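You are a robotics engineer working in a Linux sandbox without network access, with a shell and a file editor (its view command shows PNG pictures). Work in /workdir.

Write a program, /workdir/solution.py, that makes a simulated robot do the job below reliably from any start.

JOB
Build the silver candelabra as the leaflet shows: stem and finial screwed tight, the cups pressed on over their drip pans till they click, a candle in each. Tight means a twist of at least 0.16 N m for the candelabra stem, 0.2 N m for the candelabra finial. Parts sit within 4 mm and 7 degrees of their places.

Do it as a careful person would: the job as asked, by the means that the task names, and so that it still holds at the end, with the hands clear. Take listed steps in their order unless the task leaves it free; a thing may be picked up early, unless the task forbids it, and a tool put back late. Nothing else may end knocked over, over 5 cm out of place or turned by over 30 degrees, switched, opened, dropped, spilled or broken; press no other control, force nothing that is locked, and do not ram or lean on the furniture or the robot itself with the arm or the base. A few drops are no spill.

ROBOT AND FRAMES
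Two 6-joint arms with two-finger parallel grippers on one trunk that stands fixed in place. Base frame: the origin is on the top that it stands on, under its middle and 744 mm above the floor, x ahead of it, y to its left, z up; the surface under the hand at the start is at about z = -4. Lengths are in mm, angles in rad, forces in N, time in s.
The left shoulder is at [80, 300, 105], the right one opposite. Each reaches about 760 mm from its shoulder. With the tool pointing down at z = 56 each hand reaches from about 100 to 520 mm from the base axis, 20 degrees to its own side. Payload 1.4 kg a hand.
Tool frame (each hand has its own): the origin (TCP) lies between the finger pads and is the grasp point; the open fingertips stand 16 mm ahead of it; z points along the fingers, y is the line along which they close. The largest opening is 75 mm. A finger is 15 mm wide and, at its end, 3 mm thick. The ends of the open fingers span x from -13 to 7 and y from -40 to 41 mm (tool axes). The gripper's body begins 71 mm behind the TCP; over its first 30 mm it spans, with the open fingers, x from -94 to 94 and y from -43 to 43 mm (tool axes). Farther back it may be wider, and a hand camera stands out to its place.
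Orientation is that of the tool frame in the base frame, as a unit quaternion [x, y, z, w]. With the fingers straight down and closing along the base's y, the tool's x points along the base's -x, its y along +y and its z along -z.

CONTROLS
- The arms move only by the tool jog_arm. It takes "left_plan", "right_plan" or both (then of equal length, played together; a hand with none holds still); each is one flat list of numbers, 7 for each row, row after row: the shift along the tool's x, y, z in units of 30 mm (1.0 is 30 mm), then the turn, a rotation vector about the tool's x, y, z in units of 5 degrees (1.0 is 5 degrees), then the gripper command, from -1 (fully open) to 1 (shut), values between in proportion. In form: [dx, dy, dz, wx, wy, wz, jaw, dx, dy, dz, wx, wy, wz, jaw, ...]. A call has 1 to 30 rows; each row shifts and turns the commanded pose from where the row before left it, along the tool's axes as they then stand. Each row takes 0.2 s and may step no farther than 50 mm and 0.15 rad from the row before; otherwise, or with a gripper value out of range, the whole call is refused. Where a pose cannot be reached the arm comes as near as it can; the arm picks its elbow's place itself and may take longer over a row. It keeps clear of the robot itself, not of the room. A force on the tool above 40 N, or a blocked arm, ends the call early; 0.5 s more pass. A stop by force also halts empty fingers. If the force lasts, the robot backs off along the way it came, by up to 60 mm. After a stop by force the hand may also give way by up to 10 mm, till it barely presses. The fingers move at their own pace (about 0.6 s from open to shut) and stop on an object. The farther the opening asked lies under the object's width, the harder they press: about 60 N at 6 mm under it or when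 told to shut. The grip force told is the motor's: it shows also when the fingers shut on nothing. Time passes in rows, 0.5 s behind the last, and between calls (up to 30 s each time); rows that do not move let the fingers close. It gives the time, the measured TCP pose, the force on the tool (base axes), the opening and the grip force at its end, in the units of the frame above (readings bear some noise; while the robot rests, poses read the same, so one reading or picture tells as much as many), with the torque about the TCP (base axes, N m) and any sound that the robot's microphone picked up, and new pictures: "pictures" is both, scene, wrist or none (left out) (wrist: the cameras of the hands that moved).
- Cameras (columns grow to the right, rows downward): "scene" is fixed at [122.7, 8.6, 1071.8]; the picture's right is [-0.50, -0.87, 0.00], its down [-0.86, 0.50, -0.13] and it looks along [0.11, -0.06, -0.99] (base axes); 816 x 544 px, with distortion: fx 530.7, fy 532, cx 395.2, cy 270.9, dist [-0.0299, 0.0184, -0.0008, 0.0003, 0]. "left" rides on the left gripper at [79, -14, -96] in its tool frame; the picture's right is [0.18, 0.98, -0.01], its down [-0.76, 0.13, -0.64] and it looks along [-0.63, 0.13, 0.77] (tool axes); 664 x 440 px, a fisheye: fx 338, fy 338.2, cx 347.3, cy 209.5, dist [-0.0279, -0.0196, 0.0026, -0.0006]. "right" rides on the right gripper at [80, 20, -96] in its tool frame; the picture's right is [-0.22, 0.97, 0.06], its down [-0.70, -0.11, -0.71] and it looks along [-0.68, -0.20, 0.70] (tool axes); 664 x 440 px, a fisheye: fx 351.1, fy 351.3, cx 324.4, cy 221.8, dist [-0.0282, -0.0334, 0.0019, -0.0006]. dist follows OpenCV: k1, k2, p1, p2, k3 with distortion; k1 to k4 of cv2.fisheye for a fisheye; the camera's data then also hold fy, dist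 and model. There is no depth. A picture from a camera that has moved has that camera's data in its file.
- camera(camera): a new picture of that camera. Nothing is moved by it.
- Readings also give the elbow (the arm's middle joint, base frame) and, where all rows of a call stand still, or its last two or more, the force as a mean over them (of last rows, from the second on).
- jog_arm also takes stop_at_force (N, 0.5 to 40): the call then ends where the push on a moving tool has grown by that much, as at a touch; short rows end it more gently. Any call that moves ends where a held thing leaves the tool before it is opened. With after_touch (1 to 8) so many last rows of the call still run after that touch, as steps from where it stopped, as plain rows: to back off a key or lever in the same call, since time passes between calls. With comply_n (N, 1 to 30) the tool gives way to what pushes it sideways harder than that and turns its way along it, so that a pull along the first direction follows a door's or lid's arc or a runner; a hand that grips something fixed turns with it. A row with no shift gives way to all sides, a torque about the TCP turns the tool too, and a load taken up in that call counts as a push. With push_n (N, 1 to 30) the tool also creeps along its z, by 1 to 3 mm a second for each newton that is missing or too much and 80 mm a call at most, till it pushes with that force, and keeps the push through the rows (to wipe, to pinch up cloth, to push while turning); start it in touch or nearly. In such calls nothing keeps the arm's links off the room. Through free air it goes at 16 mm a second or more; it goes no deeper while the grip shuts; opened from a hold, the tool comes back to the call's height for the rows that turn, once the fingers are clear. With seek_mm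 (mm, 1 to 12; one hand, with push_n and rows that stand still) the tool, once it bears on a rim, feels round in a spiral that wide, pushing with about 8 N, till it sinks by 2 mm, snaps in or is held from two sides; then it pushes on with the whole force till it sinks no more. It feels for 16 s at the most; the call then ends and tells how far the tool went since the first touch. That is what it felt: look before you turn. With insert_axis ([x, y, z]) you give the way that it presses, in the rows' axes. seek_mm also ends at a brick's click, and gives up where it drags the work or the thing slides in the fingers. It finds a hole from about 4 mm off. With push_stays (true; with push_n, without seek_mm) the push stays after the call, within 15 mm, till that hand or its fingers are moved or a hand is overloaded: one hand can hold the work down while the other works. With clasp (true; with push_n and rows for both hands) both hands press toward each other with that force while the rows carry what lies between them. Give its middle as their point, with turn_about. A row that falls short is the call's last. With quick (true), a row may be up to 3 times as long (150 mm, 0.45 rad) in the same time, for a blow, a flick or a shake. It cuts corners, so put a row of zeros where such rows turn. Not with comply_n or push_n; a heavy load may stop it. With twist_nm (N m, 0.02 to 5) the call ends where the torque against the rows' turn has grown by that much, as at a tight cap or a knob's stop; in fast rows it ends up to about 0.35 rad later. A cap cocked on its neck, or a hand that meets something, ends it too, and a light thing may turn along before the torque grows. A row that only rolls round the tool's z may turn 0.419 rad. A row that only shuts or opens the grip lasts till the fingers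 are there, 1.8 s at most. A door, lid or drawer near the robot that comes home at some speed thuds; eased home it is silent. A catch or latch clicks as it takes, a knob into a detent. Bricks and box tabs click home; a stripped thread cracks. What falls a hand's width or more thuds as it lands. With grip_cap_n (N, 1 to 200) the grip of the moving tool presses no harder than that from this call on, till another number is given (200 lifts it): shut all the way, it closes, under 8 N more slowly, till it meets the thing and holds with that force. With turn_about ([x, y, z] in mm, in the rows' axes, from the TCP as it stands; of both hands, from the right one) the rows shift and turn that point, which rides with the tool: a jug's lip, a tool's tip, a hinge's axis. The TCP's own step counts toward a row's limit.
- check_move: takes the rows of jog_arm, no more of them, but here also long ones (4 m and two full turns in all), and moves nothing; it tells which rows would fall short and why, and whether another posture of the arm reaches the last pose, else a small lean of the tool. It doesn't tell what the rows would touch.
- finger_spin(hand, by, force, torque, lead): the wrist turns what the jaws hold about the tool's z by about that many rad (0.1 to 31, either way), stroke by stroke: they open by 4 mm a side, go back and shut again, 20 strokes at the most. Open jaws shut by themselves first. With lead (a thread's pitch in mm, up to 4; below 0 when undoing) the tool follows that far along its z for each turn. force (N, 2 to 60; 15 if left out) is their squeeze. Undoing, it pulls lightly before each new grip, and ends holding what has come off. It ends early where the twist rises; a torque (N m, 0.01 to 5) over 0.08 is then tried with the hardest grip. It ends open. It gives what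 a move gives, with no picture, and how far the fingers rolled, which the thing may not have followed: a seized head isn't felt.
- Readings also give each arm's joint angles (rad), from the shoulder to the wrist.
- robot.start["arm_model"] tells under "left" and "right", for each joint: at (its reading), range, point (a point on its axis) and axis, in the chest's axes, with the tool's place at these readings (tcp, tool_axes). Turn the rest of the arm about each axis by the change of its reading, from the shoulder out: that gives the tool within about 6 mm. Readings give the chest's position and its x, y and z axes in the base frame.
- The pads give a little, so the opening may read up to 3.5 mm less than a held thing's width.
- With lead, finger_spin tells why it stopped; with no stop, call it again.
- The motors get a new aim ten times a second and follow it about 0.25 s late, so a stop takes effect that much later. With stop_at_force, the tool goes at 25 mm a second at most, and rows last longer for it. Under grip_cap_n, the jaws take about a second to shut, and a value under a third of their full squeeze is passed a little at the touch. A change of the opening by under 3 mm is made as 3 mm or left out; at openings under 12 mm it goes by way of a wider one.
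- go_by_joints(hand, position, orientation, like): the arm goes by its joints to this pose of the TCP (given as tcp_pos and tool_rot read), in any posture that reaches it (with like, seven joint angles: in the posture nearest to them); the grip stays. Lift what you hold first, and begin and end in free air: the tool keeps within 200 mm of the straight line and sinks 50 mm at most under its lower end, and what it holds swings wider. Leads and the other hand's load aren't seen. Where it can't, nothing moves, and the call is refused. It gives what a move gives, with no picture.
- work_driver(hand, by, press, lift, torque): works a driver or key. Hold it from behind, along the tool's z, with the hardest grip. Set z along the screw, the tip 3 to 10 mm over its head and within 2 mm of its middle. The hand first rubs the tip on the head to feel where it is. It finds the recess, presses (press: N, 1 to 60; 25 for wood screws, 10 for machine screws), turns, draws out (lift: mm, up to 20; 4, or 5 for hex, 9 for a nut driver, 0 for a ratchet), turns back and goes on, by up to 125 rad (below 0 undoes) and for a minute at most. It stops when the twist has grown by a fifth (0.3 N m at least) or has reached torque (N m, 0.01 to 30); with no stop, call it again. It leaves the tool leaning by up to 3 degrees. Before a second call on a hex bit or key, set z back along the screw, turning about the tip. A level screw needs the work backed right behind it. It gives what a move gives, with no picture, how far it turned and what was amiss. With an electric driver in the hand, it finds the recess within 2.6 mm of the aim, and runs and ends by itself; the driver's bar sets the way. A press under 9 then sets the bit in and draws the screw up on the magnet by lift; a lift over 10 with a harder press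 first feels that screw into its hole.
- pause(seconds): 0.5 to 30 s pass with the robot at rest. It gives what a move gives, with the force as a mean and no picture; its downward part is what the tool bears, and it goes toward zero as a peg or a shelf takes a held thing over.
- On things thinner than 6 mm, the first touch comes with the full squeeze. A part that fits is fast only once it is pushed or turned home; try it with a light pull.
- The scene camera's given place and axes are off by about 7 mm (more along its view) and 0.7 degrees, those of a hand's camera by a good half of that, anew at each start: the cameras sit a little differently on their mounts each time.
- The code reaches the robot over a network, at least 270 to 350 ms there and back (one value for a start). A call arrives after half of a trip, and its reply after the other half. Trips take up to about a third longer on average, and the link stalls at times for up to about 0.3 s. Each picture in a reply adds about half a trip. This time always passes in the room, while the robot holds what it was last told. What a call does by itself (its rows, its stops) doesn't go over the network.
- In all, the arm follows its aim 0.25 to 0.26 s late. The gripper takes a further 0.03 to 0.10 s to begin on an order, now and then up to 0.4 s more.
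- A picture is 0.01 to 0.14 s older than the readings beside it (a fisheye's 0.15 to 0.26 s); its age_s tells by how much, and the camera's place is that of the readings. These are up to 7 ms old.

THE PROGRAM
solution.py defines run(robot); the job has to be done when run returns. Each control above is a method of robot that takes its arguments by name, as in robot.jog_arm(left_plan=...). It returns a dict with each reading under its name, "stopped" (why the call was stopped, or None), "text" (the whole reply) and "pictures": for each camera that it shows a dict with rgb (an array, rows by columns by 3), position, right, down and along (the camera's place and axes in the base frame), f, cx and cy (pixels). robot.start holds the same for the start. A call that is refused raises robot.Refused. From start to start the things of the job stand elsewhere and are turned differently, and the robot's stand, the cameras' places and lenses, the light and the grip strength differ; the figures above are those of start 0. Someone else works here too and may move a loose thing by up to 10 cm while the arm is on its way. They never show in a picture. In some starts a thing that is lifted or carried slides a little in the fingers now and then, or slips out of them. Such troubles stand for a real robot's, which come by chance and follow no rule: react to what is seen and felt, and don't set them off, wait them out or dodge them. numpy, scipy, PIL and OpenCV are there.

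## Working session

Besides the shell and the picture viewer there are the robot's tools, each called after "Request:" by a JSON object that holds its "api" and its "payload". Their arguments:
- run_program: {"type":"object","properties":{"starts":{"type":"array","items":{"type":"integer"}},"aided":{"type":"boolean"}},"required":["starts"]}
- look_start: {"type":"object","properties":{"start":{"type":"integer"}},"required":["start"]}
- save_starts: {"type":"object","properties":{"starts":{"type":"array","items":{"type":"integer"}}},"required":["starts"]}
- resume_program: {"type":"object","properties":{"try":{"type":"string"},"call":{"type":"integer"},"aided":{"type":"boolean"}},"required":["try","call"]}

Start 0 reads:
time: 0.0
left_tcp_pos: [396.8, 294.1, 116.8]
left_tool_rot: [-0.001, 1.0, -0.005, -0.004]
left_ft_force: [-0.2, 0.3, 0.2]
left_ft_torque: [0.03, -0.01, 0.0]
left_opening: 75.1
left_grasp_force: 0.1
left_joint angles: [0.01, 0.433, 0.0, 1.332, 1.386, 1.56, 0.012]
left_elbow: [190.9, 299.1, 345.0]
right_tcp_pos: [397.3, -294.3, 124.5]
right_tool_rot: [0.003, 1.0, 0.005, -0.007]
right_ft_force: [0.7, 1.2, -0.2]
right_ft_torque: [-0.01, -0.01, 0.0]
right_opening: 75.1
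right_grasp_force: 0.1
right_joint angles: [0.01, 0.443, 0.0, 1.286, 1.426, 1.56, 0.016]
right_elbow: [192.9, -299.0, 344.1]
chest position: [0.0, 0.0, 105.1]
chest axes: [[1.0, 0.0, 0.0], [0.0, 1.0, 0.0], [0.0, 0.0, 1.0]]
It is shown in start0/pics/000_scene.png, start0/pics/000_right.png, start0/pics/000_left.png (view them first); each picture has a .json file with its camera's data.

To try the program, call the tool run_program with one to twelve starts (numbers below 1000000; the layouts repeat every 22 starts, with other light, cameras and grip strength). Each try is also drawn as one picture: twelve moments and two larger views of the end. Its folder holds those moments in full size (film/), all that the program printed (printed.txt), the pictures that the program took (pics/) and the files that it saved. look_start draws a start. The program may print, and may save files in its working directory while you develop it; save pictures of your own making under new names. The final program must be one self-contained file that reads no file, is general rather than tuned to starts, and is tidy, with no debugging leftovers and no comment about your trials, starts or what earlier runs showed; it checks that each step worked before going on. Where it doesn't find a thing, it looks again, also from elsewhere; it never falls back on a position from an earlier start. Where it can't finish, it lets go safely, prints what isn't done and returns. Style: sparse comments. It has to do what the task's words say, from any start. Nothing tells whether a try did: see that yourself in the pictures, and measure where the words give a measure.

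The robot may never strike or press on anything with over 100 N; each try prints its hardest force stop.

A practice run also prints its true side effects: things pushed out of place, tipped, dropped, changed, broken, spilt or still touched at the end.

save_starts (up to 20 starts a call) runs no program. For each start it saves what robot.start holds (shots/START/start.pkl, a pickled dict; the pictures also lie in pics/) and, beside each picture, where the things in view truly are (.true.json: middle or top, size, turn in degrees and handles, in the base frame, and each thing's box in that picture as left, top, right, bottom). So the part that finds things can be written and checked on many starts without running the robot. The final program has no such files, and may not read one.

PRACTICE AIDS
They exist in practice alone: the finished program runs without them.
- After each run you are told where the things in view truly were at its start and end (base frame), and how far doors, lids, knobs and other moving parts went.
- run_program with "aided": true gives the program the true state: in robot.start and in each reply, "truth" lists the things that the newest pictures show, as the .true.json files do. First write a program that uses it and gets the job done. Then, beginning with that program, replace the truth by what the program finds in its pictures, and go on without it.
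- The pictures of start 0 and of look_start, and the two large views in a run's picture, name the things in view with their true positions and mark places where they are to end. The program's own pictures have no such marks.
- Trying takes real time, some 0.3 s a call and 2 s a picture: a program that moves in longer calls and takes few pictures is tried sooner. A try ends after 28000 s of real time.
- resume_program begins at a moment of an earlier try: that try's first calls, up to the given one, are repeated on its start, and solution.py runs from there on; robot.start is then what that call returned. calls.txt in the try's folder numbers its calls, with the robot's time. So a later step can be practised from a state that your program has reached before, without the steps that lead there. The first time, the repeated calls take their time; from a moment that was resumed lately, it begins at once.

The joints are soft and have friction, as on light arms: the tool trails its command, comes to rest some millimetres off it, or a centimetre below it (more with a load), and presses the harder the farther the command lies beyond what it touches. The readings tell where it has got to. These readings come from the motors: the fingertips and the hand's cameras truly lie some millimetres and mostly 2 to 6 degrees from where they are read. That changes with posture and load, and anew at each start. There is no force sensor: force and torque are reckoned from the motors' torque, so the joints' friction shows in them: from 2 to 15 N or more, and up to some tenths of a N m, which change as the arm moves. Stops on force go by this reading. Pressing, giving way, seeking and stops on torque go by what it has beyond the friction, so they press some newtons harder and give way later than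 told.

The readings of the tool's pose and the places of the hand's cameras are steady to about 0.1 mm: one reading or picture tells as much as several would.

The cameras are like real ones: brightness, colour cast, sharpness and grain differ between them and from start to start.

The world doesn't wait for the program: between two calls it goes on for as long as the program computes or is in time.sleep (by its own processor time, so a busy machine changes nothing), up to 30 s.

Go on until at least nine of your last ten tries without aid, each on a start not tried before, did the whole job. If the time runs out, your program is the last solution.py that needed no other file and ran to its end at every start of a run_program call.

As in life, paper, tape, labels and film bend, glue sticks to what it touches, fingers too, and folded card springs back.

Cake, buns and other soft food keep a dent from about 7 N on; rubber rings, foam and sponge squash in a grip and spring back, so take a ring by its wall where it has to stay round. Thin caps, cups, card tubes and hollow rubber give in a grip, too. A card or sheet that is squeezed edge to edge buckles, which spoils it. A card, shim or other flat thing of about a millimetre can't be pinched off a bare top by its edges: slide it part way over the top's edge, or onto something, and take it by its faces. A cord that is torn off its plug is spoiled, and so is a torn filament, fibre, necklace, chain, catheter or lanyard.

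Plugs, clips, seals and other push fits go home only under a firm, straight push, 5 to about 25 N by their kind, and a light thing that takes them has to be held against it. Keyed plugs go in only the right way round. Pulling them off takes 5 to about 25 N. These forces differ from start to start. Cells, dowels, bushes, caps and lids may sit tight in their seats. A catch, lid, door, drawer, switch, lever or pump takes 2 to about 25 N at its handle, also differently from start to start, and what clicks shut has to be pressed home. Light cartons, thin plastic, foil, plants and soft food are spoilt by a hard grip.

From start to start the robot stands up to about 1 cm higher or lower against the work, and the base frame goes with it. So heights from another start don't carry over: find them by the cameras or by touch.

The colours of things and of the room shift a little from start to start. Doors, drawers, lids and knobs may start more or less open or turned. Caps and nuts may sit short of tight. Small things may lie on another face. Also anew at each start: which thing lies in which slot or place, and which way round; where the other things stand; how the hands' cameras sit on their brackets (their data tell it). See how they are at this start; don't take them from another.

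```bash
cd /workdir; ls -laR . | head -50; nproc; free -g; python3 -c "import numpy, scipy, cv2, PIL; print(numpy.__version__, scipy.__version__, cv2.__version__, PIL.__version__)"; cat start0/pics/*.json
```

```text
.:
total 16
drwxr-xr-x  4 agent agent 4096 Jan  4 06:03 .
drwxr-xr-x 22 root  root  4096 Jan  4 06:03 ..
drwxr-xr-x  2 agent agent 4096 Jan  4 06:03 pics
drwxr-xr-x  3 agent agent 4096 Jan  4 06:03 start0

./pics:
total 8
drwxr-xr-x 2 agent agent 4096 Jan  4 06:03 .
drwxr-xr-x 4 agent agent 4096 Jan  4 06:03 ..

./start0:
total 12
drwxr-xr-x 3 agent agent 4096 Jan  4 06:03 .
drwxr-xr-x 4 agent agent 4096 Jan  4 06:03 ..
drwxr-xr-x 2 agent agent 4096 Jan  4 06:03 pics

./start0/pics:
total 1580
drwxr-xr-x 2 agent agent   4096 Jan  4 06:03 .
drwxr-xr-x 3 agent agent   4096 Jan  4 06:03 ..
-rw-r--r-- 1 agent agent    273 Jan  1  1970 000_left.json
-rw-r--r-- 1 agent agent 477524 Jan  1  1970 000_left.png
-rw-r--r-- 1 agent agent    276 Jan  1  1970 000_right.json
-rw-r--r-- 1 agent agent 439746 Jan  1  1970 000_right.png
-rw-r--r-- 1 agent agent    274 Jan  1  1970 000_scene.json
-rw-r--r-- 1 agent agent 675683 Jan  1  1970 000_scene.png
2
               total        used        free      shared  buff/cache   available
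Mem:               3           0           3           0           0           3
Swap:              0           0           0
2.3.5 1.16.1 4.12.0 12.3.0
{"position": [319.2, 281.4, 213.3], "right": [-0.1831, 0.9831, 0.0038], "down": [0.7626, 0.1396, 0.6317], "along": [0.6205, 0.1186, -0.7752], "f": 338.0, "cx": 347.3, "cy": 209.5, "fy": 338.2, "dist": [-0.0279, -0.0196, 0.0026, -0.0006], "model": "fisheye", "age_s": 0.193}{"position": [319.0, -275.2, 221.7], "right": [0.2212, 0.9734, -0.0595], "down": [0.7083, -0.1185, 0.6959], "along": [0.6704, -0.1961, -0.7157], "f": 351.1, "cx": 324.4, "cy": 221.8, "fy": 351.3, "dist": [-0.0282, -0.0334, 0.0019, -0.0006], "model": "fisheye", "age_s": 0.215}{"position": [122.7, 8.6, 1071.8], "right": [-0.4997, -0.8662, 0.0], "down": [-0.8591, 0.4956, -0.1277], "along": [0.1106, -0.0638, -0.9918], "f": 530.7, "cx": 395.2, "cy": 270.9, "fy": 532.0, "dist": [-0.0299, 0.0184, -0.0008, 0.0003, 0], "model": "radial", "age_s": 0.038}
```

View /workdir/start0/pics/000_scene.png

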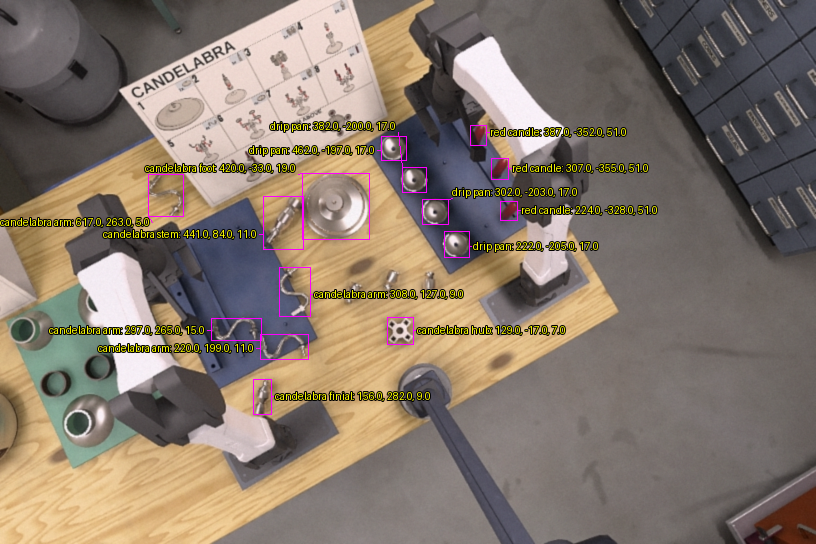

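View /workdir/start0/pics/000_right.png

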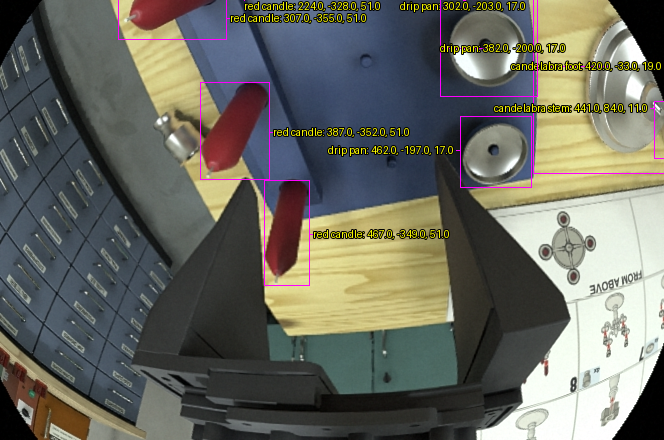

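View /workdir/start0/pics/000_left.png

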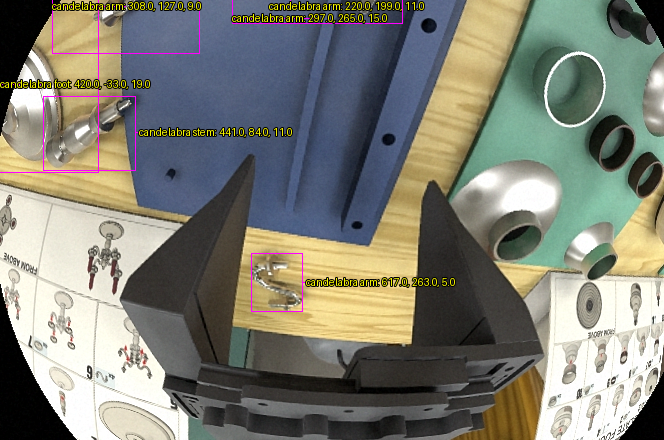

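Request:
{"api": "save_starts", "payload": {"starts": [0,1,2,3,4,5,6,7,8,9,10,11,12,13,14,15,16,17,18,19]}}

```text
shots/0: start.pkl, pics/000_scene.true.json, pics/000_right.true.json, pics/000_left.true.json
shots/1: start.pkl, pics/000_scene.true.json, pics/000_right.true.json, pics/000_left.true.json
shots/2: start.pkl, pics/000_scene.true.json, pics/000_right.true.json, pics/000_left.true.json
shots/3: start.pkl, pics/000_scene.true.json, pics/000_right.true.json, pics/000_left.true.json
shots/4: start.pkl, pics/000_scene.true.json, pics/000_right.true.json, pics/000_left.true.json
shots/5: start.pkl, pics/000_scene.true.json, pics/000_right.true.json, pics/000_left.true.json
shots/6: start.pkl, pics/000_scene.true.json, pics/000_right.true.json, pics/000_left.true.json
shots/7: start.pkl, pics/000_scene.true.json, pics/000_right.true.json, pics/000_left.true.json
shots/8: start.pkl, pics/000_scene.true.json, pics/000_right.true.json, pics/000_left.true.json
shots/9: start.pkl, pics/000_scene.true.json, pics/000_right.true.json, pics/000_left.true.json
shots/10: start.pkl, pics/000_scene.true.json, pics/000_right.true.json, pics/000_left.true.json
shots/11: start.pkl, pics/000_scene.true.json, pics/000_right.true.json, pics/000_left.true.json
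shots/12: start.pkl, pics/000_scene.true.json, pics/000_right.true.json, pics/000_left.true.json
shots/13: start.pkl, pics/000_scene.true.json, pics/000_right.true.json, pics/000_left.true.json
shots/14: start.pkl, pics/000_scene.true.json, pics/000_right.true.json, pics/000_left.true.json
shots/15: start.pkl, pics/000_scene.true.json, pics/000_right.true.json, pics/000_left.true.json
shots/16: start.pkl, pics/000_scene.true.json, pics/000_right.true.json, pics/000_left.true.json
shots/17: start.pkl, pics/000_scene.true.json, pics/000_right.true.json, pics/000_left.true.json
shots/18: start.pkl, pics/000_scene.true.json, pics/000_right.true.json, pics/000_left.true.json
shots/19: start.pkl, pics/000_scene.true.json, pics/000_right.true.json, pics/000_left.true.json
```

Request:
{"api": "save_starts", "payload": {"starts": [20,21,22,23]}}

```text
shots/20: start.pkl, pics/000_scene.true.json, pics/000_right.true.json, pics/000_left.true.json
shots/21: start.pkl, pics/000_scene.true.json, pics/000_right.true.json, pics/000_left.true.json
shots/22: start.pkl, pics/000_scene.true.json, pics/000_right.true.json, pics/000_left.true.json
shots/23: start.pkl, pics/000_scene.true.json, pics/000_right.true.json, pics/000_left.true.json
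```

```bash
cd /workdir; ls -la shots/0 shots/0/pics; cat shots/0/pics/000_scene.true.json; echo; python3 -c "
import pickle
d=pickle.load(open('shots/0/start.pkl','rb'))
for k,v in d.items():
    if k=='pictures':
        for kk,vv in v.items():
            print(kk,{a:(b if a!='rgb' else b.shape) for a,b in vv.items()})
    else: print(k,':',v)
"; pip list 2>/dev/null
```

```text
shots/0:
total 3032
drwxr-xr-x  3 agent agent    4096 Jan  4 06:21 .
drwxr-xr-x 26 agent agent    4096 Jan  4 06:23 ..
drwxr-xr-x  2 agent agent    4096 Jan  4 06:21 pics
-rw-r--r--  1 agent agent 3089631 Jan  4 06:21 start.pkl

shots/0/pics:
total 1600
drwxr-xr-x 2 agent agent   4096 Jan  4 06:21 .
drwxr-xr-x 3 agent agent   4096 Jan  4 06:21 ..
-rw-r--r-- 1 agent agent    273 Jan  1  1970 000_left.json
-rw-r--r-- 1 agent agent 489875 Jan  1  1970 000_left.png
-rw-r--r-- 1 agent agent   2430 Jan  1  1970 000_left.true.json
-rw-r--r-- 1 agent agent    276 Jan  1  1970 000_right.json
-rw-r--r-- 1 agent agent 439051 Jan  1  1970 000_right.png
-rw-r--r-- 1 agent agent   2518 Jan  1  1970 000_right.true.json
-rw-r--r-- 1 agent agent    274 Jan  1  1970 000_scene.json
-rw-r--r-- 1 agent agent 671503 Jan  1  1970 000_scene.png
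-rw-r--r-- 1 agent agent   2694 Jan  1  1970 000_scene.true.json
{"time_s": 0.0, "things": [{"name": "candelabra foot", "centre": [420.0, -33.0, 19.0], "size": [140.0, 140.0, 47.0], "yaw": -105.0, "tilt": 0, "foot_top_z": [-4.0, 43.0], "box": [302, 173, 369, 239]}, {"name": "candelabra hub", "centre": [129.0, -17.0, 7.0], "size": [56.0, 56.0, 22.0], "yaw": -159.0, "tilt": 0, "foot_top_z": [-4.0, 18.0], "box": [387, 317, 413, 344]}, {"name": "candelabra arm", "centre": [308.0, 127.0, 9.0], "size": [92.0, 22.0, 60.0], "yaw": 5.0, "tilt": 97, "foot_top_z": [-6.0, 25.0], "box": [279, 267, 310, 316]}, {"name": "drip pan", "centre": [222.0, -205.0, 17.0], "size": [52.0, 52.0, 11.0], "yaw": 53.0, "tilt": 0, "foot_top_z": [12.0, 23.0], "box": [444, 231, 469, 257]}, {"name": "red candle", "centre": [224.0, -328.0, 51.0], "size": [20.0, 20.0, 94.0], "yaw": 178.0, "tilt": 0, "foot_top_z": [4.0, 98.0], "box": [500, 201, 517, 220]}, {"name": "candelabra arm", "centre": [220.0, 199.0, 11.0], "size": [92.0, 22.0, 60.0], "yaw": -106.0, "tilt": 82, "foot_top_z": [-5.0, 27.0], "box": [260, 334, 308, 359]}, {"name": "drip pan", "centre": [302.0, -203.0, 17.0], "size": [52.0, 52.0, 11.0], "yaw": 6.0, "tilt": 0, "foot_top_z": [12.0, 23.0], "box": [422, 199, 448, 224]}, {"name": "red candle", "centre": [307.0, -355.0, 51.0], "size": [20.0, 20.0, 94.0], "yaw": -177.0, "tilt": 0, "foot_top_z": [4.0, 98.0], "box": [491, 158, 508, 179]}, {"name": "candelabra arm", "centre": [297.0, 265.0, 15.0], "size": [92.0, 22.0, 60.0], "yaw": -109.0, "tilt": 73, "foot_top_z": [-10.0, 40.0], "box": [211, 318, 261, 340]}, {"name": "drip pan", "centre": [382.0, -200.0, 17.0], "size": [52.0, 52.0, 11.0], "yaw": -7.0, "tilt": 0, "foot_top_z": [12.0, 23.0], "box": [402, 167, 426, 192]}, {"name": "red candle", "centre":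 [387.0, -352.0, 51.0], "size": [20.0, 20.0, 94.0], "yaw": 108.0, "tilt": 0, "foot_top_z": [4.0, 98.0], "box": [470, 125, 486, 145]}, {"name": "candelabra arm", "centre": [617.0, 263.0, 5.0], "size": [92.0, 22.0, 60.0], "yaw": -153.0, "tilt": 82, "foot_top_z": [-11.0, 20.0], "box": [148, 174, 183, 216]}, {"name": "drip pan", "centre": [462.0, -197.0, 17.0], "size": [52.0, 52.0, 11.0], "yaw": 87.0, "tilt": 0, "foot_top_z": [12.0, 23.0], "box": [381, 136, 406, 160]}, {"name": "red candle", "centre": [467.0, -349.0, 51.0], "size": [20.0, 20.0, 94.0], "yaw": -44.0, "tilt": 0, "foot_top_z": [4.0, 98.0]}, {"name": "candelabra stem", "centre": [441.0, 84.0, 11.0], "size": [32.0, 32.0, 119.0], "yaw": -153.0, "tilt": 91, "foot_top_z": [-12.0, 35.0], "box": [263, 196, 303, 249]}, {"name": "candelabra finial", "centre": [156.0, 282.0, 9.0], "size": [27.0, 27.0, 68.0], "yaw": 59.0, "tilt": 85, "foot_top_z": [-11.0, 30.0], "box": [253, 379, 271, 414]}]}
stopped : None
text : time: 0.0
left_tcp_pos: [396.8, 294.1, 116.8]
left_tool_rot: [-0.001, 1.0, -0.005, -0.004]
left_ft_force: [-0.2, 0.3, 0.2]
left_ft_torque: [0.03, -0.01, 0.0]
left_opening: 75.1
left_grasp_force: 0.1
left_joint angles: [0.01, 0.433, 0.0, 1.332, 1.386, 1.56, 0.012]
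left_elbow: [190.9, 299.1, 345.0]
right_tcp_pos: [397.3, -294.3, 124.5]
right_tool_rot: [0.003, 1.0, 0.005, -0.007]
right_ft_force: [0.7, 1.2, -0.2]
right_ft_torque: [-0.01, -0.01, 0.0]
right_opening: 75.1
right_grasp_force: 0.1
right_joint angles: [0.01, 0.443, 0.0, 1.286, 1.426, 1.56, 0.016]
right_elbow: [192.9, -299.0, 344.1]
chest position: [0.0, 0.0, 105.1]
chest axes: [[1.0, 0.0, 0.0], [0.0, 1.0, 0.0], [0.0, 0.0, 1.0]]
time : 0.0
left_tcp_pos : [396.8, 294.1, 116.8]
left_tool_rot : [-0.001, 1.0, -0.005, -0.004]
left_ft_force : [-0.2, 0.3, 0.2]
left_ft_torque : [0.03, -0.01, 0.0]
left_opening : 75.1
left_grasp_force : 0.1
left_joint angles : [0.01, 0.433, 0.0, 1.332, 1.386, 1.56, 0.012]
left_elbow : [190.9, 299.1, 345.0]
right_tcp_pos : [397.3, -294.3, 124.5]
right_tool_rot : [0.003, 1.0, 0.005, -0.007]
right_ft_force : [0.7, 1.2, -0.2]
right_ft_torque : [-0.01, -0.01, 0.0]
right_opening : 75.1
right_grasp_force : 0.1
right_joint angles : [0.01, 0.443, 0.0, 1.286, 1.426, 1.56, 0.016]
right_elbow : [192.9, -299.0, 344.1]
chest position : [0.0, 0.0, 105.1]
chest axes : [[1.0, 0.0, 0.0], [0.0, 1.0, 0.0], [0.0, 0.0, 1.0]]
scene {'position': array([ 122.7,    8.6, 1071.8]), 'right': array([-0.4997, -0.8662,  0.    ]), 'down': array([-0.8591,  0.4956, -0.1277]), 'along': array([ 0.1106, -0.0638, -0.9918]), 'f': 530.7, 'cx': 395.2, 'cy': 270.9, 'fy': 532.0, 'dist': array([-0.0299,  0.0184, -0.0008,  0.0003,  0.    ]), 'model': 'radial', 'age_s': 0.038, 'rgb': (544, 816, 3)}
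right {'position': array([ 319. , -275.2,  221.7]), 'right': array([ 0.2212,  0.9734, -0.0595]), 'down': array([ 0.7083, -0.1185,  0.6959]), 'along': array([ 0.6704, -0.1961, -0.7157]), 'f': 351.1, 'cx': 324.4, 'cy': 221.8, 'fy': 351.3, 'dist': array([-0.0282, -0.0334,  0.0019, -0.0006]), 'model': 'fisheye', 'age_s': 0.215, 'rgb': (440, 664, 3)}
left {'position': array([319.2, 281.4, 213.3]), 'right': array([-0.1831,  0.9831,  0.0038]), 'down': array([0.7626, 0.1396, 0.6317]), 'along': array([ 0.6205,  0.1186, -0.7752]), 'f': 338.0, 'cx': 347.3, 'cy': 209.5, 'fy': 338.2, 'dist': array([-0.0279, -0.0196,  0.0026, -0.0006]), 'model': 'fisheye', 'age_s': 0.193, 'rgb': (440, 664, 3)}
arm_model : {'left': {'at': [0.01065, 0.43197, 0.0, 1.33116, 1.38527, 1.56015, 0.01169], 'range': [[-2.58309, 3.01942], [-1.53589, 2.05949], [0.0, 0.0], [0.03491, 3.05433], [-1.53589, 1.53589], [0.03491, 3.10669], [-2.05949, 2.05949]], 'point': [[60.0, 300.0, -40.9], [80.0, 299.8, 0.0], [80.0, 299.8, 0.0], [190.5, 298.6, 239.8], [442.5, 295.9, 251.8], [481.5, 295.5, 177.5], [441.7, 295.5, 142.5]], 'axis': [[0.0, 0.0, -1.0], [0.0107, 0.9999, 0.0], [0.0, 0.0, 0.0], [0.0107, 0.9999, 0.0], [0.0107, 0.9999, 0.0], [0.9999, -0.0107, -0.0069], [0.007, 0.0105, 0.9999]], 'slides': [False, False, False, False, False, False, False], 'tcp': [396.8, 294.1, 11.8], 'tool_axes': [[-1.0, -0.0009, 0.007], [-0.001, 0.9999, -0.0105], [-0.007, -0.0105, -0.9999]]}, 'right': {'at': [0.00977, 0.44262, 0.0, 1.28666, 1.42611, 1.56067, 0.01501], 'range': [[-2.58309, 3.01942], [-1.53589, 2.05949], [0.0, 0.0], [0.03491, 3.05433], [-1.53589, 1.53589], [0.03491, 3.10669], [-2.05949, 2.05949]], 'point': [[60.0, -300.0, -40.9], [80.0, -299.8, 0.0], [80.0, -299.8, 0.0], [193.1, -298.7, 238.6], [444.5, -296.2, 259.2], [482.9, -295.9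, 184.6], [443.0, -295.9, 149.9]], 'axis': [[0.0, 0.0, 1.0], [-0.0098, 1.0, 0.0], [0.0, 0.0, 0.0], [-0.0098, 1.0, 0.0], [-0.0098, 1.0, 0.0], [-0.9999, -0.0098, 0.0138], [-0.0139, 0.01, -0.9999]], 'slides': [False, False, False, False, False, False, False], 'tcp': [397.1, -294.3, 19.5], 'tool_axes': [[-0.9999, 0.0052, 0.0139], [0.0054, 0.9999, 0.0099], [-0.0139, 0.01, -0.9999]]}}
```

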